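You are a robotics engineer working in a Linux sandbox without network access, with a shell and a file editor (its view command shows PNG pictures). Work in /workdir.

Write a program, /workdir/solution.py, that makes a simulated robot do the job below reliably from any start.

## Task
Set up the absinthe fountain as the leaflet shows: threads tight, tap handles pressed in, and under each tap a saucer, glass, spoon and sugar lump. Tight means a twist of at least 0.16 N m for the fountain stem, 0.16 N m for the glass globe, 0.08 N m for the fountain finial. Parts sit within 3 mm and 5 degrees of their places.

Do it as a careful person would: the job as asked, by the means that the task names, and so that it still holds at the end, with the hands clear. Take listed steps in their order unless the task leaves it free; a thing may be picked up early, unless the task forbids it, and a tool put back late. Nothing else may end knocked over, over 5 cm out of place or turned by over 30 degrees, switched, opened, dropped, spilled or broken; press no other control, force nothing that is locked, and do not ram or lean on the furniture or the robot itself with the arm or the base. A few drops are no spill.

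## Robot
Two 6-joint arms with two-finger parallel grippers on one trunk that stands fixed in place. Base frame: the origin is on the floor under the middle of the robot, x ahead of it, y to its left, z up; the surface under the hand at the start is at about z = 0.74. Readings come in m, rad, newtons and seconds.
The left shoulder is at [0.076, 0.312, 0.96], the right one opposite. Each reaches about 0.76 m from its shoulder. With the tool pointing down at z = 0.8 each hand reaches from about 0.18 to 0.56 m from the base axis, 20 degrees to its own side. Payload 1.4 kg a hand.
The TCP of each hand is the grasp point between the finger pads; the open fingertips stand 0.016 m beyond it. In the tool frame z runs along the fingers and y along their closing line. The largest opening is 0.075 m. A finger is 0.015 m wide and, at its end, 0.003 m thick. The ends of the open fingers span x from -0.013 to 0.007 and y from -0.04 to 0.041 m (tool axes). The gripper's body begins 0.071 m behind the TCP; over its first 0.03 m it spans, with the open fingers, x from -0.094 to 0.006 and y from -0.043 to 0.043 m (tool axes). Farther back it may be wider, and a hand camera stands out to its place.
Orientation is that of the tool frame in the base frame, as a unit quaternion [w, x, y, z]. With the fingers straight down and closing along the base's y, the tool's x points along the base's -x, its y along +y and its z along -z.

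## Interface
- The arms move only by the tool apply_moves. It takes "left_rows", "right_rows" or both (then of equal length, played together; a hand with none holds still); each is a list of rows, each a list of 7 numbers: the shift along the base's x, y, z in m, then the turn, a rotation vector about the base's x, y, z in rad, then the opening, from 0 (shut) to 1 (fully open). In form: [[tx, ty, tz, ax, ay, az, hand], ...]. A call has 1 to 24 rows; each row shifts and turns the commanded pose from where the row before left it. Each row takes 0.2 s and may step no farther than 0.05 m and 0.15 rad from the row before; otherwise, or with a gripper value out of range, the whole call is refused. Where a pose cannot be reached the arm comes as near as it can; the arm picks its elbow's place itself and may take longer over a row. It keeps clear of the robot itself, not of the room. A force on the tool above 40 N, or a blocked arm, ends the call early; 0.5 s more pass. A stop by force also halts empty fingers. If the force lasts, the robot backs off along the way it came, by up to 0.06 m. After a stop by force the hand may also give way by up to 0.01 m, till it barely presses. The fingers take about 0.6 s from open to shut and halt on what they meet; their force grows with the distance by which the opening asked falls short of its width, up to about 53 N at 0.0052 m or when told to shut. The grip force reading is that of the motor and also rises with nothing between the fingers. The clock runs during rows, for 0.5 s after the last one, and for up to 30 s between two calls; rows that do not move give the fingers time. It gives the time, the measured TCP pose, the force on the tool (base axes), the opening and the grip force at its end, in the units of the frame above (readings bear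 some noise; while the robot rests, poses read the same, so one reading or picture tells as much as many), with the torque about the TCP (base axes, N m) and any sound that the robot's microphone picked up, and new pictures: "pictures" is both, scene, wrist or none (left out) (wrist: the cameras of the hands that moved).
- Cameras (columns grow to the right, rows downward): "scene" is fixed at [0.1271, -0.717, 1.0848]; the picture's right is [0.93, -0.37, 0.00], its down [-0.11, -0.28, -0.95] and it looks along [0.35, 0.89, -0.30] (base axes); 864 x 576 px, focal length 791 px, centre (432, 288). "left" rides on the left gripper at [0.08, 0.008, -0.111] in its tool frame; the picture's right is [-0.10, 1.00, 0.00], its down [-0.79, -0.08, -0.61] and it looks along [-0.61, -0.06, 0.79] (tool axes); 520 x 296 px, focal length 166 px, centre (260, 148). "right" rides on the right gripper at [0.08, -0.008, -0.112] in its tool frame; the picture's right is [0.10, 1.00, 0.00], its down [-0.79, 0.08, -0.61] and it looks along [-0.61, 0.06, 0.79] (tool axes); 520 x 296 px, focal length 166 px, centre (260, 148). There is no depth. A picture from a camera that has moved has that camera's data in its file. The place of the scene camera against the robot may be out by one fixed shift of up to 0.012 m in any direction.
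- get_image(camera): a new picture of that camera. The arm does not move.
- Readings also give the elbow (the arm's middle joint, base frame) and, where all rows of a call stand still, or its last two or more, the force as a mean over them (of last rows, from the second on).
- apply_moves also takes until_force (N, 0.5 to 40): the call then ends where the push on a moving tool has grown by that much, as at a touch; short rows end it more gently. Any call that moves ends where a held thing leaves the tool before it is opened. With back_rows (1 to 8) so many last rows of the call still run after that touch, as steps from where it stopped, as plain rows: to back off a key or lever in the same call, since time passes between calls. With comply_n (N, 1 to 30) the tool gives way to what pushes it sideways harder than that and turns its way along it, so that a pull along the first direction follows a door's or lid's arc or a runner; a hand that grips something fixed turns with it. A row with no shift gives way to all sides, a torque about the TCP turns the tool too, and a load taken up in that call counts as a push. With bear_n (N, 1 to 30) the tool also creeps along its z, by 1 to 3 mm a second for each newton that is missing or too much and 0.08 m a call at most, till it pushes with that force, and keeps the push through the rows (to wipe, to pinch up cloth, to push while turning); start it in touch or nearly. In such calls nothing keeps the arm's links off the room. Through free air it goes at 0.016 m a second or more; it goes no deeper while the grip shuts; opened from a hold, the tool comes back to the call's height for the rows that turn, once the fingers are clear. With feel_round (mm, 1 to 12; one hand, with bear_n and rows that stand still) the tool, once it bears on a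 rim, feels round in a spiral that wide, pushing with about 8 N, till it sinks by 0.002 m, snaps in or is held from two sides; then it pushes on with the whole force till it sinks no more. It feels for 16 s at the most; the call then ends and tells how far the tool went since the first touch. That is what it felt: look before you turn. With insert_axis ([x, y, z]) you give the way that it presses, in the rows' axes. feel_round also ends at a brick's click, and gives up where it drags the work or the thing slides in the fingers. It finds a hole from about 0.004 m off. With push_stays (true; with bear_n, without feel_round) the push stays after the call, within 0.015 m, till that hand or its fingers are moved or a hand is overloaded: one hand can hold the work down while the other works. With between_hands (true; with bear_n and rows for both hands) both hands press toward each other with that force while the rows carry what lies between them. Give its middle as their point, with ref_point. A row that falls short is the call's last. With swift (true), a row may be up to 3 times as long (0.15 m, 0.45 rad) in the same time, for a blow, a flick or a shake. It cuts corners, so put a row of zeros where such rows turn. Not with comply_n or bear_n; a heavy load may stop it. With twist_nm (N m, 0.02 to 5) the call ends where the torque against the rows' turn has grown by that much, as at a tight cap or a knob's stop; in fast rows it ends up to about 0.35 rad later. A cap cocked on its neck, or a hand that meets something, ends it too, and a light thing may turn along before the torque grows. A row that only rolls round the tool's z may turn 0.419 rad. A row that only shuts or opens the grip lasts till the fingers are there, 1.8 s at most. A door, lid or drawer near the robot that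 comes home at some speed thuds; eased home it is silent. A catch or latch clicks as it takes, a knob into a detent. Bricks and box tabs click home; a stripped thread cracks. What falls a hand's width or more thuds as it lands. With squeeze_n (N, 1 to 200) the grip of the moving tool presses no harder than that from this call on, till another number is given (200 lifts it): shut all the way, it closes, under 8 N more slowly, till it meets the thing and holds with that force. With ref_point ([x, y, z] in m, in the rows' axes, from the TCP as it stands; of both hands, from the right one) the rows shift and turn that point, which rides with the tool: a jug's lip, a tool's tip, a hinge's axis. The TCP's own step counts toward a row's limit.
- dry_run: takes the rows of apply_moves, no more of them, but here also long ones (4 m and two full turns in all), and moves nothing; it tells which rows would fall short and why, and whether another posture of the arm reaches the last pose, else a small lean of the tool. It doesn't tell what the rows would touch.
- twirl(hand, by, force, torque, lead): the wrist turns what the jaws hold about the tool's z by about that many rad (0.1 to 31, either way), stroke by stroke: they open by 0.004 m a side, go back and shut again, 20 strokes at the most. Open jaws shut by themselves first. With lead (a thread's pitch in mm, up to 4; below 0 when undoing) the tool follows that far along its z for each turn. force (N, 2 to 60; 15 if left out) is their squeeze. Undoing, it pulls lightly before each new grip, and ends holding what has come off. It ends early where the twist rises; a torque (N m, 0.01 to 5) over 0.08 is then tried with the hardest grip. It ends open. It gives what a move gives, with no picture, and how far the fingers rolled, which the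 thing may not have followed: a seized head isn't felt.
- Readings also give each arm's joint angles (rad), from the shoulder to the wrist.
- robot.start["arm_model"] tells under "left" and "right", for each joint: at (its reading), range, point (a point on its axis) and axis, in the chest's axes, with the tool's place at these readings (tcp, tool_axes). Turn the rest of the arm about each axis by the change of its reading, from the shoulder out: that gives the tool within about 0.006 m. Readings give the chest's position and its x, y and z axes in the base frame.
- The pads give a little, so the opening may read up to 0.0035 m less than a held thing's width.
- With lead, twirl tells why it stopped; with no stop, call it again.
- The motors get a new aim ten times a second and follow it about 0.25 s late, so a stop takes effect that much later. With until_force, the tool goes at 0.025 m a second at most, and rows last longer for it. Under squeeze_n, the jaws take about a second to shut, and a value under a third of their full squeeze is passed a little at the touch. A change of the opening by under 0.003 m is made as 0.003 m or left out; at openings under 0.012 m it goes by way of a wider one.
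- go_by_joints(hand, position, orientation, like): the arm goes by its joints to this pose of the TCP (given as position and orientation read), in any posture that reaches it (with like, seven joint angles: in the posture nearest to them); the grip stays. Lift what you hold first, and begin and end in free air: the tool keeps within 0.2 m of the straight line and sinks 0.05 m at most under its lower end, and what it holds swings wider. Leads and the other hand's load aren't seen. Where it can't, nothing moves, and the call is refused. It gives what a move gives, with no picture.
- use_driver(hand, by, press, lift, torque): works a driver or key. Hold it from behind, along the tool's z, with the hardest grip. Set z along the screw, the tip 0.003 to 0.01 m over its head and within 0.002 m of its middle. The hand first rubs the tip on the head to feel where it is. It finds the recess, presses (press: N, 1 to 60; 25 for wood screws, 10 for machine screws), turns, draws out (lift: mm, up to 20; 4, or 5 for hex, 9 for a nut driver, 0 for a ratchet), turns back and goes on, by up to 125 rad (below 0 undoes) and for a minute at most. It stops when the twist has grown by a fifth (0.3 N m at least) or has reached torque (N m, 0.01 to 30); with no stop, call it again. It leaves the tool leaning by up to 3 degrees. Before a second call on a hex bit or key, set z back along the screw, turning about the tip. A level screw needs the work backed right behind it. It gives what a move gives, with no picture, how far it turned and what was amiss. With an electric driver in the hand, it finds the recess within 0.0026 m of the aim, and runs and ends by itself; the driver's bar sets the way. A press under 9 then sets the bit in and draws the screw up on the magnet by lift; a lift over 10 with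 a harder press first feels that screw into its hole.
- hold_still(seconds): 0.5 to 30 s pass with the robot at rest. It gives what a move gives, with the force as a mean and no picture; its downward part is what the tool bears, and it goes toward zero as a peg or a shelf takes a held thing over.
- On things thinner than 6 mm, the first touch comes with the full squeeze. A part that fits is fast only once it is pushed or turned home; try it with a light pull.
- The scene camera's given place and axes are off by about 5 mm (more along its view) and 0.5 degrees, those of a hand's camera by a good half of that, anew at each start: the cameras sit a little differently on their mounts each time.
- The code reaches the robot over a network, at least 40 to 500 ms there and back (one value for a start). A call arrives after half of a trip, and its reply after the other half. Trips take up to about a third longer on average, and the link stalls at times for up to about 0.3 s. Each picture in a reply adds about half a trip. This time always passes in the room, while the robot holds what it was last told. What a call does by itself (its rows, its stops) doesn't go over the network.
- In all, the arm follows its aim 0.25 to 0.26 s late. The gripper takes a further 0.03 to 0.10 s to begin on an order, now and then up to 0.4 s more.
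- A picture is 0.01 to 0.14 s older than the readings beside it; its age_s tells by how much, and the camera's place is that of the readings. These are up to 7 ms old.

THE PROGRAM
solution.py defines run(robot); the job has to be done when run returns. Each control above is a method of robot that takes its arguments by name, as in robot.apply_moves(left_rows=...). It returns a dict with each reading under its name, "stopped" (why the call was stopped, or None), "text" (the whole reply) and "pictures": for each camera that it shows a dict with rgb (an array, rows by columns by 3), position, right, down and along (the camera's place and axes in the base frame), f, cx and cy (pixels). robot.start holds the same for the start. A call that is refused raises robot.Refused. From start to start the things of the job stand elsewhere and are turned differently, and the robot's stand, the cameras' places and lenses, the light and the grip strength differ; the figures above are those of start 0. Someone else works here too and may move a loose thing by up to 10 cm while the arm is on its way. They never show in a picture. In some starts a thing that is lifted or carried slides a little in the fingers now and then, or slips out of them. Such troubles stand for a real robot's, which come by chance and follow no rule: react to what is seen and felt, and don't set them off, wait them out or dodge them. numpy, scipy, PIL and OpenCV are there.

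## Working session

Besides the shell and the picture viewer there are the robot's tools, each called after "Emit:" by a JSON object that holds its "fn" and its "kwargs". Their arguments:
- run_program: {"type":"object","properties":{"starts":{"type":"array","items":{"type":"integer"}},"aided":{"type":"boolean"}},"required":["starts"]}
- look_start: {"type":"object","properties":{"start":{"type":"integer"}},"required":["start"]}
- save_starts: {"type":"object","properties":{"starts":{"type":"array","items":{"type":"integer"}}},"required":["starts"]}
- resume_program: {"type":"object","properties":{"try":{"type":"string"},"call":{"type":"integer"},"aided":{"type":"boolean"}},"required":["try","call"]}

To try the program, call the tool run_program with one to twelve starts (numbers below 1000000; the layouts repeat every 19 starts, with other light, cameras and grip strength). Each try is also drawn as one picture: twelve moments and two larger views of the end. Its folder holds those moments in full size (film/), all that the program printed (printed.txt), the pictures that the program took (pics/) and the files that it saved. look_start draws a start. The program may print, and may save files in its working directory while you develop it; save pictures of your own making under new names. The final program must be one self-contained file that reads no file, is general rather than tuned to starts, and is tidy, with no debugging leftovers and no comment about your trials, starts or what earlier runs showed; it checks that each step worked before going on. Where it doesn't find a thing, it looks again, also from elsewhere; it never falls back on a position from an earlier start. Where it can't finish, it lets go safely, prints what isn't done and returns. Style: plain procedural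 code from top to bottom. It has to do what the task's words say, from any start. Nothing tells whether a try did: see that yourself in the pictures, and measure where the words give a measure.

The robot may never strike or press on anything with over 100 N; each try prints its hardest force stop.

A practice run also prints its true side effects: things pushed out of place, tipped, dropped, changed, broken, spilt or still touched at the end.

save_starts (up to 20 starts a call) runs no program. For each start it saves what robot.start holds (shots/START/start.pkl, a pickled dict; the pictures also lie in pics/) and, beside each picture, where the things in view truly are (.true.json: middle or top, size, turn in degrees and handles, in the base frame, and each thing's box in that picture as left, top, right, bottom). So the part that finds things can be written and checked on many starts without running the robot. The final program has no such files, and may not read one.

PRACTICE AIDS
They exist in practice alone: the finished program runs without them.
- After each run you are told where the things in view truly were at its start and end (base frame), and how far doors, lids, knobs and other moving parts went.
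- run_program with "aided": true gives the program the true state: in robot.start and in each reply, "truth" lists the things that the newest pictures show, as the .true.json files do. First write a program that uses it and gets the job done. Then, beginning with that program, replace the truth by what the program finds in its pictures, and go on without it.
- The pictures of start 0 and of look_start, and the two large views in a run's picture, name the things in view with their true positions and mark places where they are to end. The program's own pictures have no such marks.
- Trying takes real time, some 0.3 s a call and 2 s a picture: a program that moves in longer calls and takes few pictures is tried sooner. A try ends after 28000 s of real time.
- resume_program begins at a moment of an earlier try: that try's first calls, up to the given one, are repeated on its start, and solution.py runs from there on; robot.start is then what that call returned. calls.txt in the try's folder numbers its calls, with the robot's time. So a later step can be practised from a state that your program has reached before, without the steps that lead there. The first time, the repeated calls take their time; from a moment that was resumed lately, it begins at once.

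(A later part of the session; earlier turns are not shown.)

```bash
cd /workdir; sed -n 1,260p src/handle.py
```

```text
SQUEEZE = {"stem": 60, "bar": 40, "washer": 6, "globe": 60, "glass": 40, "sugar": 6}
TWIST_GRIP = {"stem": 1.4, "globe": 0.47, "finial": 1.0}


def joints_for(hand, T):
    q, reach = solve(hand, T)
    if np.min(reach) < -0.03:
        raise Trouble(f"a pose is out of the {hand} arm's reach")
    return q


def set_fingers(hand, opening, **options):
    send(hand, [aimed(hand)] * 3, opening, **options)


def withdraw(hand, opening, shifts):
    """Opens the fingers and draws them straight away."""
    T = tool(hand)
    set_fingers(hand, opening)
    follow(hand, solve(hand, shifted(T, shifts))[0], 0.3)


def get_clear(hand, opening=0.0):
    """Draws an empty hand out of a tight place."""
    if not S.held[hand] and (opening or clearance(hand, joints(hand), partner=False)[0] < 0.006):
        find_aim(hand)
        opening = min(max(opening, gap(hand) + 0.008), MAX_GAP)
        way = way_out(hand, tool(hand), opening)
        withdraw(hand, opening, way.shifts if way else np.outer((0.02, 0.04), unit(0.3 * up() - tool(hand)[:3, 2])))


def give_up_grip(thing, hand, grip, way, why):
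    """Backs away from a thing, which is then to be looked for anew and taken another way."""
    S.failures.append(thing.pose @ grip.frame)
    withdraw(hand, grip.opening, way.empty)
    lose(family(thing)[-1], why)


def reach_round(thing, hand, grip, way, from_afar=True):
    """Brings the open fingers round a thing, looking at it anew on the way there."""
    park(other(hand))
    thing.pose, S.gap[hand], views = way.place, grip.opening, []
    back = -(way.place @ grip.frame)[:3, 2]
    shifts = way.empty[-1] + np.array([0.05 * (back + up()), 0.07 * up(), 0.07 * back, 0.03 * (back + up())])
    q, reach = solve(hand, shifted(way.place @ grip.frame, shifts))
    for shift in [*shifts[(reach > 0) & (clearance(hand, q) > 0.02) & from_afar][:1], way.empty[-1]]:
        travel(hand, joints_for(hand, shifted(thing.pose @ grip.frame, shift)))
        views.append(look(hand))
        check_neighbours(thing, views[-1:])
        check_place(thing, views)
        if norm(carry(thing.pose, grip.contact) - carry(way.place, grip.contact)) > 0.008 or difference(thing.shape, way.place, thing.pose)[1] > 0.12:
            raise Trouble(f"the {thing.name} lies otherwise than was thought")
    settle(hand, joints_for(hand, shifted(thing.pose @ grip.frame, way.empty[-1])), tolerance=0.0015)
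    stopped = follow(hand, joints_for(hand, shifted(thing.pose @ grip.frame, np.r_[way.empty[::-1], [np.zeros(3)]])), 0.3)
    goal = joints_for(hand, thing.pose @ grip.frame)
    if stopped or not settle(hand, goal, tolerance=0.0015) and norm((tool(hand) - fk(hand, goal))[:3, 3]) > 0.004:
        give_up_grip(thing, hand, grip, way, "could not be reached")
    check_place(thing, views + [snap(hand)], 0.002)
    settle(hand, joints_for(hand, thing.pose @ grip.frame))


def has_hold(hand, width):
    return max(0.9 * width - 0.005, 0.4 * width) < gap(hand) < 1.1 * width + 0.004


def grasp(thing, move):
    hand, grip = move.hand, move.grip
    reach_round(thing, hand, grip, move.start)
    set_fingers(hand, 0, squeeze_n=SQUEEZE.get(thing.kind, 30))
    log("  shut, expected %.1f" % (grip.width * 1000), felt(hand))  # dev
    if not has_hold(hand, grip.width):
        give_up_grip(thing, hand, grip, move.start, "was not between the fingers")
    grip.width, thing.home = gap(hand), thing.pose if thing.home is None else thing.home
    thing.in_hand = inv(tool(hand)) @ thing.pose
    thing.in_hand[1, 3] -= carry(thing.in_hand, grip.contact)[1]
    thing.hand, thing.grip, thing.planned, S.held[hand] = hand, grip, move.end, thing
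    thing.parent, thing.done, thing.sought = None, False, False


def pick(thing, move):
    grasp(thing, move)
    T = tool(move.hand)
    follow(move.hand, solve(move.hand, shifted(T, move.start.loaded))[0], 0.3)
    check_hold(thing, [look(move.hand)])
    if has_slid(thing, move.start):
        S.failures.append(T)


def over(thing, place, heights):
    """Joint angles that hold a thing at heights over a place."""
    return joints_for(thing.hand, shifted(place, np.multiply.outer(heights, up())) @ inv(thing.in_hand))


def height_over(thing, place):
    return (world_pose(thing)[:3, 3] - place[:3, 3]) @ up()


def lower(thing, place, height, tolerance=0.0008):
    """Brings a held thing's foot straight up or down, and then precisely, to a height over a place; tells whether it met nothing."""
    follow(thing.hand, over(thing, place, np.linspace(height_over(thing, place), height, 5)[1:]), 0.25)
    return settle(thing.hand, over(thing, place, height), thing.in_hand[:3, 3], tolerance)


def lift_off(thing, way):
    """Lifts a thing that is still held near its place straight up to the top of its way down."""
    top = way.loaded[-1] @ up()
    rise = min(top + 0.004 - height_over(thing, way.place), top + 0.03)
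    if thing.hand and rise > 0 and norm(horizontal(middle(thing) - way.origin)) < 0.1:
        follow(thing.hand, solve(thing.hand, shifted(tool(thing.hand), np.outer(np.linspace(0, rise, 8)[1:], up())))[0], 0.25)


def creep(thing, place, bottom):
    """Lowers a held thing in short, corrected steps till it is down at a height over a place or rests on something.

    It gives how far aside its foot was at the last free step.
    """
    top = height_over(thing, place)
    heights = np.linspace(top, bottom - 0.003, max(int((top - bottom) / 0.0017), 0) + 4)
    goals, foot = over(thing, place, heights), world_pose(thing)[:3, 3] - place[:3, 3]
    for last, goal, height in zip(goals, goals[1:], heights[1:]):
        free = height_over(thing, place)
        nudge(thing.hand, goal, thing.in_hand[:3, 3], goal - last)
        if height_over(thing, place) < free - 0.001:
            foot = world_pose(thing)[:3, 3] - place[:3, 3]
        if not bottom < height_over(thing, place) < height + 0.0035 or norm(horizontal(held_back(thing.hand, thing.in_hand[:3, 3]))) > 0.011:
            break
    return horizontal(foot)


def touch_down(thing, place):
    """Feels at what height a held thing meets its place, and centres it there; gives the place at that height.

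    The arm gives way at a slant as it hands over a weight, so a heavy thing is set down anew till it lands in the middle.
    """
    creep(thing, place, -0.003)
    log("  crept", (world_pose(thing)[:3, 3] - place[:3, 3]) * 1000, felt(thing.hand))  # dev
    place = shifted(place, min(height_over(thing, place), 0.003) * up())
    q, weight = over(thing, place, 0.0), 9.81 * thing.shape.mass * (thing.shape.mass > 0.1)
    J = jacobian(thing.hand, q, place[:3, 3])[3:]
    slant = J / STIFFNESS @ J[2]
    lead = 0.0012 * horizontal(slant) / slant[2] * (weight > 0)
    for _ in range(4):
        lower(thing, shifted(place, lead), 0.0012, 0.0006)
        log("  centred", (world_pose(thing)[:3, 3] - place[:3, 3]) * 1000, felt(thing.hand))  # dev
        if weight:
            follow(thing.hand, q, 0.25, weight, carry(place, thing.shape.weight_at))
        miss = horizontal(world_pose(thing)[:3, 3] - place[:3, 3])
        log("  landed", miss * 1000)  # dev
        if norm(miss) < 0.001:
            break
        lead -= 0.6 * miss * (weight > 0)
    return place


def feel_in(thing, place, mouth):
    """Dabs a held thing on the likeliest spots round its place till it sinks past the mouth; gives the place as it was felt, or None."""
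    spots = 0.0013 * rng.normal(size=(400, 2)) @ S.table[:3, :2].T
    odds, spot = np.ones(len(spots)), np.zeros(3)
    for _ in range(7):
        aside = spot + creep(thing, shifted(place, spot), mouth - 0.003)
        log("  dab", spot * 1000, aside * 1000, "h %.1f mouth %.1f" % (height_over(thing, place) * 1000, mouth * 1000), felt(thing.hand))  # dev
        if height_over(thing, place) < mouth - 0.0025:
            return shifted(place, (spot + aside * (thing.grip.contact[2] < 0.06)) / 2)
        odds *= 0.15 + 0.85 * ramp(norm(spots - aside, axis=1), 0.0007, 0.0016)
        spot = spots[((norm(spots - spots[:, None], axis=2) < 0.001) @ odds).argmax()]
        lower(thing, shifted(place, spot), height_over(thing, place) + 0.003)
    return None


def slide_to(thing, place, height, push=0.0):
    """Moves a held thing straight down to a height over a place, if need be under a push; tells whether it got there."""
    if height_over(thing, place) > height + 0.002:
        q = over(thing, place, np.linspace(height_over(thing, place), height, 4)[1:])
        follow(thing.hand, q, 0.25, push, place[:3, 3])
        if push:
            follow(thing.hand, q[-1], 0.25)
        log("  at %.1f push %.1f" % (height * 1000, push), (world_pose(thing)[:3, 3] - place[:3, 3]) * 1000, felt(thing.hand))  # dev
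    return height_over(thing, place) < height + 0.0035 + 0.1 * height


def insert(thing, place, mouth):
    """Takes a held thing from just over the mouth down to its place; gives that place as it was felt."""
    felt_place, guided = feel_in(thing, place, mouth), thing.grip.contact[2] < 0.06
    for height in [*np.arange(mouth - 0.018, 0.004, -0.025), 0]:
        if felt_place is None:
            break
        down = slide_to(thing, felt_place, height)
        if guided:
            felt_place = shifted(felt_place, 0.7 * horizontal(world_pose(thing)[:3, 3] - felt_place[:3, 3]))
            down = down or slide_to(thing, felt_place, height, 1.5 + 9.81 * thing.shape.mass)
        if not down:
            felt_place = feel_in(thing, felt_place, height_over(thing, place))
    if felt_place is None:
        raise Trouble(f"the {thing.name} did not go in")
    return felt_place


def release(thing, place, way, drop=None):
    """Leaves a held thing at its place; unless it is to drop the last bit, the weight of a heavy one is handed over before the fingers open."""
    hand, q = thing.hand, over(thing, place, drop or 0.0)
    let_go(thing)
    if thing.shape.mass > 0.1 and drop:
        send(hand, [motor_aim(hand, q)] * 2, thing.grip.opening)
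    elif thing.shape.mass > 0.1:
        follow(hand, q, 0.25)
        log("  handed", (carry(tool(hand), thing.in_hand[:3, 3]) - place[:3, 3]) * 1000, felt(hand))  # dev
    thing.pose = place
    withdraw(hand, thing.grip.opening, way.empty)


def has_slid(thing, way, leeway=1.0):
    """Whether a held thing sits otherwise in the fingers than it did when its way was planned."""
    shift, turn = difference(thing.shape, way.in_hand, thing.in_hand)
    return shift > 0.008 * leeway or turn > 0.12 * leeway


def approach(thing, where):
    """How a held thing gets from here to a site, with a clear path to the top of its way down; or None."""
    park(other(thing.hand))
    way = landing(thing, where)
    if not way and norm(thing.planned.origin - where.origin) < 0.002 and not has_slid(thing, thing.planned, 0.5):
        way = thing.planned
    if way:
        way.path = plan_route(thing.hand, over(thing, way.place, way.loaded[-1] @ up()), 0.027)
    return way if way and way.path is not None else None


def check_carried(thing, way, views):
    check_hold(thing, views)
    if has_slid(thing, way):
        raise Trouble(f"the {thing.name} moved in the fingers")


def put_down(thing, way):
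    hand = thing.hand
    go(hand, way.path, 0.8)
    views = [look(hand)]
    check_carried(thing, way, views)
    check_neighbours(thing, views)
    lower(thing, way.place, 0.0005, 0.0012)
    release(thing, way.place, way)
    thing.pose = shifted(thing.pose, ((way.origin - way.place[:3, 3]) @ up()) * up())
    check_place(thing, [look(hand)], 0.004)


def let_down(hand):
    """Lowers what a hand holds till it rests on something, and lets go of it there."""
    for _ in range(60):
        T = tool(hand)
        if not S.held[hand] or held_back(hand, np.zeros(3))[2] < -0.008:
            break
        send(hand, [motor_aim(hand, solve(hand, shifted(T, -depth * up()))[0]) for depth in (0.004, 0.008, 0.012)])
    if S.held[hand]:
        let_go(S.held[hand])
    get_clear(hand)


def post_helper(thing, way, point, parent, eye):
    """Brings the other hand's camera to where it sees a point across the view from an eye; tells whether it could."""
    hand, helper = thing.hand, other(thing.hand)
```

```bash
cd /workdir; sed -n 261,500p src/handle.py; cat src/seats.py
```

```text
    T = way.place @ inv(thing.in_hand)
    facing = solve(hand, shifted(T, np.array([np.zeros(3), way.empty[-1]])))[0]
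    add_thing("seated", thing.shape, way.place)
    goal = viewpoint(helper, point, 0.35, [eye - point, point - eye], [parent.name, "seated"], facing=facing)
    del S.things["seated"]
    path = None if goal is None else plan_route(helper, goal, 0.02)
    if path is not None:
        go(helper, path)
        send(helper, [aimed(helper)])
    return path is not None


def side_views(thing, way, parent):
    """Pictures of a held thing's foot and its seat, by the other hand from two sides and by its own."""
    views = [snap(thing.hand)]
    for _ in range(2):
        point, eye = way.place[:3, 3] + 0.005 * up(), views[-1].pose[:3, 3]
        if post_helper(thing, way, point, parent, point + horizontal(eye - point)):
            views.append(snap(other(thing.hand)))
    return views[1:] + [snap(thing.hand)]


def align(thing, parent, views):
    """Fits a held thing and what it is to go on together, starting from several heights."""
    pairs = [(holding(thing), resting(parent)) for _ in range(3)]
    for (carried, base), lift in zip(pairs, (0, 0.003, -0.003)):
        carried.place = carried.start @ pose(p=lift * EZ)
        fit([carried, base], views, (0.005, 0.003, 0.002, 0.001, 0.0005, 0.0003), 0.0015)
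    carried, base = max(pairs, key=lambda pair: pair[0].support + pair[1].support)
    note("align", thing, carried, views); note("align", parent, base, views)  # dev
    if not borne_out(parent, base):
        lose(family(parent)[-1], "is not where it was")
    thing.in_hand = carried.place
    shift_thing(parent, base.place)


def fit_on_seat(thing, start, views, coarse):
    """Fits a thing and what it sits on together."""
    placed = guess(thing.shape, start, doubt(start, 0.003, 0.003, 0.04, 0.08, up()), [thing.name])
    placed.base = resting(thing.parent, 0.001 if thing.parent.parent else 0.003)
    fit([placed, placed.base], views, (0.008, 0.006, 0.004, 0.002, 0.001, 0.0005, 0.0003)[0 if coarse else 2:], 0.0012)
    note("inspect", thing, placed, views); note("inspect", thing.parent, placed.base, views)  # dev
    placed.seen = placed.counts.max(initial=0) >= 15 and placed.support > SEAT_SUPPORT.get(thing.kind, 0.22)
    placed.found, seat = thing.parent.pose @ inv(placed.base.place) @ placed.place, thing.parent.pose @ thing.seat
    waist = thing.shape.centre[2] * EZ * (thing.kind != "guard")
    placed.off, placed.turned = carry(placed.found, waist) - carry(seat, waist), difference(thing.shape, seat, placed.found)[1]
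    if thing.kind == "handle":
        placed.turned = max(placed.turned, 1.7 * abs(bar_skew(thing.parent, placed.base.place)))
    log("  off", placed.off * 1000, "%.1f deg" % (placed.turned * 57.3))  # dev
    return placed


def inspect(thing, views):
    """Fits a thing that has been left on its seat, from more sides if in doubt; gives how far it is off sideways and upward (m), and turned (rad)."""
    placed = fit_on_seat(thing, thing.pose, views, False)
    if not placed.seen or norm(placed.off) > 0.0018 or placed.turned > 0.04 or FITTINGS[thing.kind].drop and len(views) < 4:
        skip = [t.name for t in S.things.values() if t in family(thing) or thing in family(t)]
        views = views[-3:] + (find_bar(thing.parent) if thing.kind == "handle" else glance(middle(thing), 3, skip=skip))
        placed = fit_on_seat(thing, thing.pose, views, not placed.seen)
    if placed.support < 0.36 and not thing.fast:
        turned = fit_on_seat(thing, seat_scan(thing, views, 0.012), views, False)
        placed = turned if turned.seen and turned.support > max(1.3 * placed.support, 0.27) else placed
    if not placed.seen:
        stays = borne_out(thing.parent, placed.base)
        if stays and thing.fast:
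            return np.zeros(3), 0.0, 0.0
        if not thing.fast and (stays or not thing.parent.parent):
            thing.parent, thing.done = None, False
        lose(family(thing)[-1], "is not where it was put")
    shift_thing(thing, placed.found)
    return horizontal(placed.off), placed.off @ up(), placed.turned


def press(thing, place):
    """Pushes a held thing home, harder each time, till it is heard to snap in; the push is taken off again within the same move."""
    hand, q = thing.hand, over(thing, place, 0.0)
    for force in FITTINGS[thing.kind].push * np.array([0.7, 0.85, 1]):
        force = most_push(hand, q, force, place[:3, 3], MAX_BRIEF_LAG)
        stopped = send(hand, [motor_aim(hand, q, share * force, place[:3, 3]) for share in np.interp(np.arange(1, 25), [0, 10, 15, 24], [0, 1, 1, 0.05])])
        log("  press %.1f" % force, (world_pose(thing)[:3, 3] - place[:3, 3]) * 1000, felt(hand))  # dev
        if thing.fast or stopped or height_over(thing, place) > 0.007:
            break
    if not thing.fast:
        raise Trouble(f"the {thing.name} did not snap in")


def bar_skew(bar, place):
    """By what angle the tap bar at a place is turned from the line of the plinth."""
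    off = inv(bar.parent.pose @ bar.seat) @ place
    return np.arctan(off[1, 0] / off[0, 0])


def square_bar(bar, handle, place, way):
    """Turns the tap bar into line by a handle that is held fast in it, and gives the handle's new place.

    The push that this takes grows slowly, and is taken off again so that the hand does not spring aside as it opens.
    """
    hand, here, push = handle.hand, world_pose(handle), 0.0
    turn = turn_about(bar.pose[:3, 3], -bar_skew(bar, bar.pose) * up())
    shift_thing(bar, turn @ bar.pose)
    place, way.empty, sideways = turn @ place, way.empty @ turn[:3, :3].T, bar.pose[:3, 1]
    spin = turn_about(here[:3, 3], rotvec(place[:3, :3] @ here[:3, :3].T) @ up() * up())
    q = joints_for(hand, shifted(spin @ tool(hand), horizontal((place - here)[:3, 3])))
    lever = sideways @ jacobian(hand, q, place[:3, 3])[3:]
    follow(hand, q, 0.25, 0.5, place[:3, 3])
    for _ in range(14):
        miss = (place - world_pose(handle))[:3, 3] @ sideways
        if abs(miss) < 0.0008:
            break
        push = np.clip(push + (miss + 0.0006 * np.sign(miss)) / (lever / STIFFNESS @ lever), -4, 4)
        send(hand, [motor_aim(hand, q, 0.5, place[:3, 3]) + push * lever / STIFFNESS] * 2)
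    follow(hand, joints(hand), 0.25)
    log("  squared", np.degrees(rotvec(turn[:3, :3])), "push %.1f" % push, _, (world_pose(handle) - place)[:3, 3] * 1000, felt(hand))  # dev
    return place


def straighten(handle):
    """Takes hold of a handle that is fast in the tap bar once more, and turns it and the bar into line; gives the hand that did it."""
    bar, skip = handle.parent, [t.name for t in family(handle.parent)]
    here = site(handle.shape, handle.pose, 0.002, skip)
    there = site(handle.shape, turn_about(bar.pose[:3, 3], -bar_skew(bar, bar.pose) * up()) @ handle.pose, 0.002, skip)
    move = direct_move(handle, here, there, {hand: hold_costs(hand, handle, there) for hand in HANDS})
    if move is None:
        return []
    log("===== straighten", told(move))  # dev
    grasp(handle, move)
    place = min(like_places(handle.shape, bar.pose @ handle.seat), key=lambda place: norm(place - handle.pose))
    release(handle, square_bar(bar, handle, place, move.start), move.start)
    handle.parent = bar
    return [move.hand]


def start_thread(thing, place):
    """Turns a held part onto its thread under a light push, and makes sure that a pull no longer lifts it; gives where it then stands."""
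    hand, foot = thing.hand, place[:3, 3]
    places = place @ pose(axis_turn(2, -np.linspace(0, FITTINGS[thing.kind].start, 9)))
    q = joints_for(hand, places @ inv(thing.in_hand))
    follow(hand, q, 0.3, 5 + 9.81 * thing.shape.mass, foot)
    low = height_over(thing, place)
    log("  turned", (world_pose(thing)[:3, 3] - place[:3, 3]) * 1000, felt(hand))  # dev
    follow(hand, q[-1], 0.25, -3.5, foot)
    log("  pulled", (world_pose(thing)[:3, 3] - place[:3, 3]) * 1000, felt(hand))  # dev
    if height_over(thing, place) > low + 0.003:
        raise Trouble(f"the {thing.name} did not catch its thread")
    return places


def twist_on(thing, hand):
    """The twist with which a thing resists a clockwise turn; a high one is the mean of three readings."""
    twists = []
    while len(twists) < (3 if sum(twists) > 0.07 else 1):
        if twists:
            send(hand, [aimed(hand)])
        twists.append((S.now[hand + "_moment"] + np.cross(tool(hand)[:3, 3] - thing.pose[:3, 3], S.now[hand + "_force"])) @ up())
    return np.mean(twists)


def tighten(thing):
    """Screws a started part down, stroke by stroke, till it has twice stood firm against well over the twist that it needs.

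    The fingers squeeze so lightly that they slip before the work is moved.
    """
    how, stroke = FITTINGS[thing.kind], turning_grip(thing, FITTINGS[thing.kind].bear)
    hand, grip, twists, firm = stroke.hand, stroke.grip, [], 0
    log("===== tighten", thing.name, hand, "c%.1f" % stroke.cost, grip.contact * 1000, len(stroke.angles), "pitch %.0f" % np.degrees(np.arcsin(-grip.frame[2, 2])))  # dev
    reach_round(thing, hand, grip, stroke)
    seat = thing.parent.pose @ thing.seat
    for _ in range(int(50 / stroke.angles[-1])):
        slips = (np.array(twists) > 0.12).sum()
        set_fingers(hand, 0, squeeze_n=min(TWIST_GRIP[thing.kind] / grip.width * 1.06 ** min(slips, 8), 60))
        if not has_hold(hand, grip.width):
            break
        sink = np.clip(0.0002 * stroke.angles, 0, max(height_over(thing, seat), 0))
        q = joints_for(hand, thing.pose @ pose(axis_turn(2, -stroke.angles), -np.outer(sink, EZ)) @ grip.frame)
        for first in range(1, len(q), 2):
            last = min(first + 1, len(q) - 1)
            follow(hand, q[first:last + 1], 0.8, how.bear, thing.pose[:3, 3])
            twists.append(twist_on(thing, hand))
            firm += twists[-1] > 1.25 * how.thread + np.clip(np.median(twists), 0, 0.05)
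            if firm == 2:
                break
        log("  stroke", " ".join("%.2f" % t for t in twists[-(last + 1) // 2:]), (tool(hand)[:3, 3] - fk(hand, q[last])[:3, 3]) * 1000, felt(hand))  # dev
        follow(hand, q[last], 0.25)
        thing.pose = shifted(thing.pose, -sink[last] * up())
        if thing.kind == "finial":
            shift_thing(thing.parent, shifted(thing.parent.pose, horizontal((tool(hand) - fk(hand, q[last]))[:3, 3])))
        set_fingers(hand, grip.opening)
        follow(hand, joints_for(hand, thing.pose @ pose(axis_turn(2, -stroke.angles[last::-1])) @ grip.frame), 0.9)
        if firm == 2:
            break
        settle(hand, joints_for(hand, thing.pose @ grip.frame), tolerance=0.0015, tries=2)
    withdraw(hand, grip.opening, stroke.empty)
    if firm < 2:
        raise Trouble(f"the {thing.name} did not come tight")
    thing.fast = True
    return [hand]


def line_up(thing, parent, way, views, height, carried=False):
    """Centres a held thing by sight at a height over its seat, and gives the seat's place."""
    before = parent.pose
    if carried or abs(gap(thing.hand) - thing.grip.width) > 0.0006:
        check_carried(thing, way, views)
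    align(thing, parent, views)
    way.place = parent.pose @ inv(before) @ way.place
    settle(thing.hand, over(thing, way.place, height_over(thing, way.place)), thing.in_hand[:3, 3], 0.002)
    if not lower(thing, way.place, height, 0.0006) and height_over(thing, way.place) > height + 0.003:
        raise Trouble(f"the {thing.name} met something over its seat")
    return way.place


def mount(thing, parent, way):
    """Carries a held thing over its seat, lines it up by sight, and leaves it there; gives the hands that can see it."""
    how, hand, mouth = FITTINGS[thing.kind], thing.hand, way.loaded[-1] @ up() - 0.012
    go(hand, way.path, 0.8)
    eye = carry(tool(hand), S.mount[hand][:3, 3])
    hands = [hand] + [other(hand)] * post_helper(thing, way, way.place[:3, 3] + (mouth + 0.004) * up(), parent, eye)
    line_up(thing, parent, way, [snap(each) for each in hands], mouth + 0.004, True)
    place = line_up(thing, parent, way, [snap(each) for each in hands], mouth + 0.0029)
    if how.feels:
        place = insert(thing, place, mouth)
    if how.drop:
        lower(thing, way.place, how.drop)
        place = line_up(thing, parent, way, side_views(thing, way, parent), how.drop)
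        log("  hover", (world_pose(thing)[:3, 3] - place[:3, 3]) * 1000, felt(hand))  # dev
    elif not how.feels:
        place = touch_down(thing, place)
    if how.push:
        press(thing, shifted(place, -how.stop * up()))
        place = square_bar(parent, thing, shifted(way.place, -how.stop * up()), way)
    if how.start:
        park(other(hand))
        places = start_thread(thing, place)
        place, way.empty = places[-1], way.empty @ (places[-1] @ inv(place))[:3, :3].T
    release(thing, place, way, how.drop)
    return hands
def fitting(mouth, stop=0, slack=((0, 0),), thread=0.0, start=0.0, bear=1.0, push=0.0, feels=True, drop=None, turn=0.06, leeway=1.65):
    """How a part meets its seat, in mm over it: where it first engages and how far it goes down freely.

    Slack lists tilts (rad) and further heights at which it may be let go. Thread is the twist (N m) that it needs, start the turn (rad)
    after which it stands by itself, and bear the push (N) that keeps the work still while it is turned. Push is the force (N) that presses
    it home, a part that feels has to find a hole or a pin, drop is the height at which a part that nothing guides is centred and let go,
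    turn is how askew (rad) it may sit, and leeway how much more is let pass at the last look, when redoing it has become a risk.
    """
    return Bag(mouth=mouth / 1000, stop=stop / 1000, slack=[(tilt, lift / 1000) for tilt, lift in slack], thread=thread, start=start,
               bear=bear, push=push, feels=feels, drop=drop and drop / 1000, turn=turn, leeway=leeway)


FITTINGS = {
    "stem": fitting(13, 5, thread=0.16, start=1.0),
    "bar": fitting(30, turn=0.04),
    "washer": fitting(11.6, slack=((0, 1), (0, 3), (0, 5))),
    "globe": fitting(8.6, 4, thread=0.16, start=1.0),
    "handle": fitting(13.7, 4, push=23, turn=0.052, leeway=1.2),
    "guard": fitting(119.5, slack=((0, 2), (0, 4), (0, 7), (0, 10)), drop=0.5),
    "finial": fitting(8.6, 4.5, thread=0.08, bear=19),
    "crowned lid": fitting(7.6),
    "saucer": fitting(5, slack=((0, 0), (0, 2)), feels=False),
    "glass": fitting(14, feels=False, drop=2.5, leeway=1.55),
    "spoon": fitting(0, feels=False, drop=1.2, leeway=1.4),
    "sugar": fitting(0, slack=((0, 0), (0.2, 1), (-0.2, 1)), feels=False, drop=1.2, leeway=1.15),
}


def family(thing):
    """A thing and all that it is mounted on."""
    return [thing] + family(thing.parent) if thing else []


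def seat_site(thing, parent, seat):
    how = FITTINGS[thing.kind]
    skip = tuple(t.name for t in family(parent) + [t for t in S.things.values() if t.parent is parent and t.kind in ("washer", "guard")])
    return site(thing.shape, shifted(parent.pose @ seat, how.stop * up()), how.mouth - how.stop + 0.012, skip, how.start, how.slack, how.push)
```

```bash
cd /workdir; cat src/job.py src/survey.py
```

```text
STEPS = [("stem", "plinth", at(z=20)), ("bar", "stem", at(z=210)), ("washer", "bar", at(z=18.4)), ("globe", "bar", at(z=21.4)),
         ("handle 1", "bar", at(86, 0, 8.7)), ("handle 2", "bar", at(-86, 0, 8.7)), ("guard", "globe", at(z=20.5)),
         ("finial", "lid", at(z=28)), ("lid", "globe", at(z=132.4)),
         ("saucer 1", "plinth", at(118, 0, 15)), ("saucer 2", "plinth", at(-118, 0, 15)),
         ("glass 1", "saucer 1", at(z=4.5)), ("glass 2", "saucer 2", at(z=4.5)),
         ("spoon 1", "glass 1", at(z=126, turn=(0, 0, 90))), ("spoon 2", "glass 2", at(z=126, turn=(0, 0, 90))),
         ("sugar 1", "spoon 1", at(z=2)), ("sugar 2", "spoon 2", at(z=2))]
STOCK = ["plinth", "leaflet", "saucer 1", "saucer 2", "holder", "bar", "bar stand", "rack", "washer", "washer stand", "lid", "stem", "dish",
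         "finial", "handle 1", "handle 2", "spoon 1", "spoon 2", "globe", "glass 1", "glass 2", "guard", "sugar 1", "sugar 2"]


def take_stock(views):
    """Finds the table and everything on it; what the pictures do not show counts as lost."""
    S.table, S.things = pose(p=TABLE_Z * EZ), {}
    find_table(views)
    for name in STOCK:
        kind, low, high = name.rstrip(" 12"), -TABLE_HALF - 0.02, TABLE_HALF + 0.02
        if kind == "sugar" and not S.things["dish"].lost:
            low, high = carry(inv(S.table), middle(S.things["dish"]))[:2] + np.array([[-0.03], [0.03]])
        result = search(kind, views, low, high)
        thing = add_thing(name, SHAPES[kind], result.place if result else S.table)
        thing.lost = thing.absent = not result or result.score < 0.15
        thing.misses = 4 * thing.lost
        log("  stock", name, "%.2f" % (result.score if result else 0), carry(inv(S.table), middle(thing)) * 1000)  # dev
        if kind in ("plinth", "dish"):
            level_table(views)
    S.fields.clear()
    add_thing("room", SURROUNDINGS, S.table)
    plinth = S.things["plinth"]
    plinth.pose = min(like_places(plinth.shape, plinth.pose), key=lambda place: place[1, 0])


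def aside(thing, goal=None, away=None, lean=0.0):
    """Free spots for a thing, the likeliest first: on its way to a goal, or away from a point that is to be cleared."""
    spots = free_spots(thing, lean)
    cost = 4 * norm(spots[:, :3, 3] - middle(thing), axis=1) + 2 * (spots[:, 2, 2] < 0.9) + rng.exponential(0.3, len(spots))
    cost += 10 * (norm(spots[:, :2, 3] - S.things["plinth"].pose[:2, 3], axis=1) < 0.25)
    if goal:
        cost += np.minimum(promise(thing, spots, {hand: hold_costs(hand, thing, goal) for hand in HANDS}), 8)
    if away is not None:
        cost += 10 * (norm(spots[:, :2, 3] - away[:2], axis=1) < 0.22)
    if thing.hand:
        T = spots[:, None] @ like_places(thing.shape, np.eye(4)) @ inv(thing.in_hand)
        low = over_table(thing.hand, T.reshape(-1, 4, 4), np.full(T[..., 0, 0].size, thing.grip.opening)).reshape(T.shape[:2]) < 0
        cost += 20 * ((solve(thing.hand, T)[1] < 0.05) | low).all(1)
    else:
        here = site(thing.shape, thing.pose, count=36)
        cost += np.minimum(promise(thing, spots, {hand: hold_costs(hand, thing, here) for hand in HANDS}), 30)
    spots = list(spots[np.argsort(cost)[:25]])
    if thing.kind in ("spoon", "washer", "bar") and thing.home is not None and norm(thing.home[:3, 3] - thing.pose[:3, 3]) > 0.1:
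        spots.insert(0, thing.home)
    return [spot_site(thing, spot) for spot in spots]


def spot_for(thing, goal=None):
    """A spot at which a held thing can be put down with the grip as it is, and the way there."""
    for lean in (0.0, 0.3, 0.6, 0.9):
        for spot in aside(thing, goal, lean=lean):
            way = approach(thing, spot)
            if way:
                log("===== aside", thing.name, way.place[:3, 3] * 1000, lean)  # dev
                return spot, way
    raise Trouble(f"there is no spot to put the {thing.name} down")


def blocker_of(thing):
    """The loose part without which the hands get at a thing best, or None."""
    here, gains = site(thing.shape, thing.pose, count=36), {}
    near = [t for t in S.things.values() if t.kind in HOLDS and t is not thing and not t.parent and norm(middle(t) - middle(thing)) < 0.22]
    for each in near:
        each.absent = True
        gains[each.name] = sum(np.exp(-hold_costs(hand, thing, here)[0] / 3).sum() for hand in HANDS) * (1 + middle(each)[2] - middle(thing)[2])
        each.absent = False
    return max(near, key=lambda each: gains[each.name], default=None)


def fetch(thing, goal):
    """Picks a thing up, or first what lies on it or in the way; gives the spot that this is to be carried to, if not to the goal."""
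    burden = max((t for t in S.things.values() if thing in family(t)[1:]), key=lambda t: len(family(t)), default=None)
    move = None
    for _ in range(0 if burden else 3):
        move = plan_move(thing, goal) or move
        if move and (move.site is goal or move.onward):
            break
        del S.grips[thing.name, thing.kind], thing.onward[:]
    if move is None:
        blocker = burden or blocker_of(thing)
        moves = (plan_move(blocker, spot, 0) for spot in aside(blocker, away=middle(thing))[:3]) if blocker else ()
        move = next(filter(None, moves), None)
        if move is None:
            S.grips.clear()
            lose(thing, "cannot be gripped")
        thing = blocker
    log("=====", thing.name, told(move), "final" if move.site is goal else "stop")  # dev
    pick(thing, move)
    thing.onward = thing.onward + move.onward
    return None if move.site is goal else move.site


def check_seat(thing, views, leeway):
    """Makes sure by sight that a thing sits at its place, on its own seat and in the whole."""
    parent, how = thing.parent, FITTINGS[thing.kind]
    aside_by, above, turned = inspect(thing, views)
    thing.off = (parent.off + aside_by) * bool(how.drop or not how.feels)
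    faults = [norm(aside_by) / (0.002 if how.drop else 0.0025), norm(thing.off) / 0.0026, abs(above) / 0.003, turned / how.turn]
    worst = 0 if how.thread else faults[-1] if thing.fast else max(faults)
    if worst > leeway or how.push and not thing.fast:
        thing.parent, thing.done, thing.faults = parent if thing.fast else None, False, thing.faults + 1
        thing.lead = thing.lead - (aside_by + parent.off / 2) / 2 * bool(how.drop and norm(aside_by) < 0.005)
        raise Trouble(f"the {thing.name} sits off its place")
    shift_thing(thing, shifted(parent.pose @ thing.seat, aside_by))
    thing.done, thing.amiss = True, worst > 1.65


def recover(thing, parent, seat):
    """Looks for whatever has been lost; a thing that was lost near its seat is first looked for on it."""
    near = norm(horizontal(thing.pose[:3, 3] - (parent.pose @ seat)[:3, 3])) < 0.04
    if thing.lost and near and not (thing.sought or thing.parent or family(parent)[-1].lost):
        thing.parent, thing.seat, thing.pose = parent, seat, parent.pose @ seat
        thing.sought, thing.lost, thing.absent = True, False, False
        inspect(thing, [])
        thing.sought, thing.faults = False, thing.faults + 3
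    for each in list(S.things.values()):
        needed = each is thing or each in family(parent)
        if each.lost or each.absent and needed:
            relocate(each)
        if each.absent and needed:
            raise Impasse(f"the {each.name} cannot be found")


def advance(thing, parent, seat, plan):
    """Takes the next step that brings a thing onto its seat."""
    held, how, hands = S.held["left"] or S.held["right"], FITTINGS[thing.kind], []
    for hand in HANDS if plan.upset else ():
        get_clear(hand)
    plan.upset = False
    recover(thing, parent, seat)
    if thing.parent and how.push and thing.fast:
        hands = straighten(thing)
    if thing.parent is None:
        goal = seat_site(thing, parent, inv(parent.pose) @ shifted(parent.pose @ seat, thing.lead - parent.off / 2))
        if held is None:
            plan.stop = fetch(thing, goal)
            return
        way = approach(held, plan.stop or goal) if (plan.stop or held is thing) and held.grip.faults < 3 else None
        if way is None:
            (plan.stop, way), held.grip.faults = spot_for(held, goal if held is thing else None), 0
        try:
            if plan.stop:
                put_down(held, way)
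                return
            hands = mount(thing, parent, way)
        except Trouble:
            held.grip.faults += 1
            S.failures += [way.place @ inv(held.in_hand)] * (held.grip.faults > 1)
            lift_off(held, way)
            raise
        thing.parent, thing.seat = parent, seat
        if not how.thread:
            rest = min(like_places(thing.shape, parent.pose @ seat), key=lambda place: norm(place - thing.pose))
            thing.pose = shifted(rest, horizontal(thing.pose[:3, 3] - rest[:3, 3]))
    if how.thread and not thing.fast:
        checkpoint(thing.name + "_started")  # dev
        hands = tighten(thing)
    if thing.kind == "finial":
        thing.done, parent.kind, parent.shape = True, "crowned lid", SHAPES["crowned lid"]
        del S.things[thing.name]
    else:
        check_seat(thing, [look(hand) for hand in hands], 1 + 0.07 * thing.faults)


def install(name, parent_name, seat):
    thing, parent, plan = S.things[name], S.things[parent_name], Bag(stop=None, upset=False, troubles=0)
    for _ in range(40):
        try:
            advance(thing, parent, seat, plan)
        except MISHAPS as trouble:
            log("TROUBLE", trouble if isinstance(trouble, Trouble) else traceback.format_exc())  # dev
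            plan.upset, plan.troubles = True, plan.troubles + 1
            if plan.troubles > 10:
                raise
        if thing.done:
            checkpoint(name.replace(" ", ""))  # dev
            return
    raise Trouble(f"the {name} could not be brought to its place")


def undone():
    return [step for step in STEPS if step[0] in S.things and not S.things[step[0]].done]


def review():
    """Looks the taps and the place settings over once more; a part that has been shifted counts as not done."""
    for names in (["handle 1", "handle 2"], *([f"{kind} {number}" for kind in ("saucer", "glass", "spoon", "sugar")] for number in "12")):
        things = [S.things[name] for name in names]
        try:
            views = find_bar(S.things["bar"]) if things[0].fast else glance(middle(things[1]) + 0.03 * up(), 4, skip=names)
            for thing in things:
                check_seat(thing, views, FITTINGS[thing.kind].leeway + 0.07 * thing.faults)
        except Trouble as trouble:
            log("REVIEW", trouble)  # dev
            for thing in things:
                thing.done &= not family(thing)[-1].lost


def leave():
    """Puts down what the hands still hold, and takes them clear of the work."""
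    for hand in HANDS:
        try:
            if S.held[hand]:
                put_down(S.held[hand], spot_for(S.held[hand])[1])
        except MISHAPS:
            let_down(hand)
    for hand in HANDS:
        try:
            get_clear(hand)
            park(hand)
        except MISHAPS as trouble:
            print(f"The {hand} hand is not at rest: {trouble}.")


def run(robot):
    begin(robot)
    try:
        take_stock(survey())
        for _ in range(3):
            while undone():
                install(*undone()[0])
            review()
            if not undone():
                break
    except (Impasse, *MISHAPS) as trouble:
        print(f"Stopped: {trouble}.")
    leave()
    missing = [step[0] for step in (undone() if "plinth" in S.things else STEPS)] + [t.name for t in S.things.values() if t.done and t.amiss]
    print("Not done: " + ", ".join(missing) + "." if missing else "The fountain is set up.")
TABLE_Z = 0.74
SURVEY = {
    "left": [(0.32, 0.40, 0.93, 10, 100, 10), (0.34, 0.50, 0.95, -50, 90, -40), (0.42, 0.61, 0.95, -30, 50, -30),
             (0.40, 0.68, 0.94, 30, 70, 20), (0.45, 0.58, 0.94, 40, 60, -20), (0.32, 0.58, 1.15, 10, 50, 60),
             (0.38, 0.56, 0.93, -10, 40, -10), (0.30, 0.49, 0.93, -10, 55, -70), (0.45, 0.30, 0.93, 30, 45, -40),
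             (0.45, 0.33, 0.93, -60, 90, 50), (0.45, 0.11, 0.93, -60, 45, 20), (0.35, 0.11, 0.93, 0, 65, -10),
             (0.35, 0.19, 1.15, 0, 50, 50), (0.36, 0.15, 0.93, 40, 35, 70), (0.42, 0.10, 0.93, -60, 90, -50)],
    "right": [(0.34, -0.35, 0.95, 90, 85, 60), (0.40, -0.38, 0.93, 60, 40, 20), (0.45, -0.28, 0.93, 70, 95, -50),
              (0.41, -0.01, 1.15, 50, 55, -100), (0.39, 0.11, 0.93, 60, 75, -70), (0.43, 0.15, 1.05, 20, 35, -50),
              (0.38, 0.10, 0.93, 60, 40, -100), (0.40, -0.02, 0.93, 40, 70, 20), (0.29, 0.01, 0.95, -40, 90, -30),
              (0.37, 0.11, 0.93, 50, 75, 50), (0.36, -0.03, 0.95, 10, 45, 70), (0.40, -0.20, 0.93, 50, 40, 60),
              (0.46, -0.10, 0.93, 0, 62, 0), (0.46, -0.26, 0.93, 0, 62, 0), (0.33, -0.22, 0.93, 0, 85, 0)]}


def rest_joints(hand):
    return solve(hand, pose(aim(rad(35) * SIDE[hand], rad(75)), (0.27, 0.47 * SIDE[hand], 1.03)))[0]


def park(hand):
    if np.abs(joints(hand) - rest_joints(hand)).max() > 0.1:
        travel(hand, rest_joints(hand))


def begin(robot):
    S.robot, S.now, S.things, S.fields, S.adrift = robot, robot.start, {}, {}, set()
    for hand in HANDS:
        S.offset[hand], S.flex[hand], S.mount[hand] = np.zeros(6), USUAL_FLEX.copy(), nominal_mount(hand)
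        S.held[hand], S.sag[hand], S.gap[hand], S.aim[hand] = None, np.zeros(6), gap(hand), fk(hand, read_joints(hand))
    add_thing("table", shape(block((150, -1500, 0), (1500, 1500, 1000 * TABLE_Z), GREY)), np.eye(4))
    add_thing("unknown", shape(block((200, -1500, 700), (1500, 1500, 885), GREY), block((560, -1500, 700), (1500, 1500, 1020), GREY)), np.eye(4))


def survey():
    """Looks over the table from many sides and calibrates both arms from those pictures."""
    views = []
    park("right")
    for hand in HANDS:
        for k, (x, y, z, *angles) in enumerate(SURVEY[hand]):
            S.gap[hand] = MAX_GAP * (k % 2)
            travel(hand, solve(hand, pose(aim(*rad(angles)), (x, y, z)))[0], 1.05, 0.012)
            send(hand, [aimed(hand)] * 2)
            views.append(snap(hand))
            describe(views[-1])
        park(hand)
    calibrate(views, match_views(views))
    return views
```

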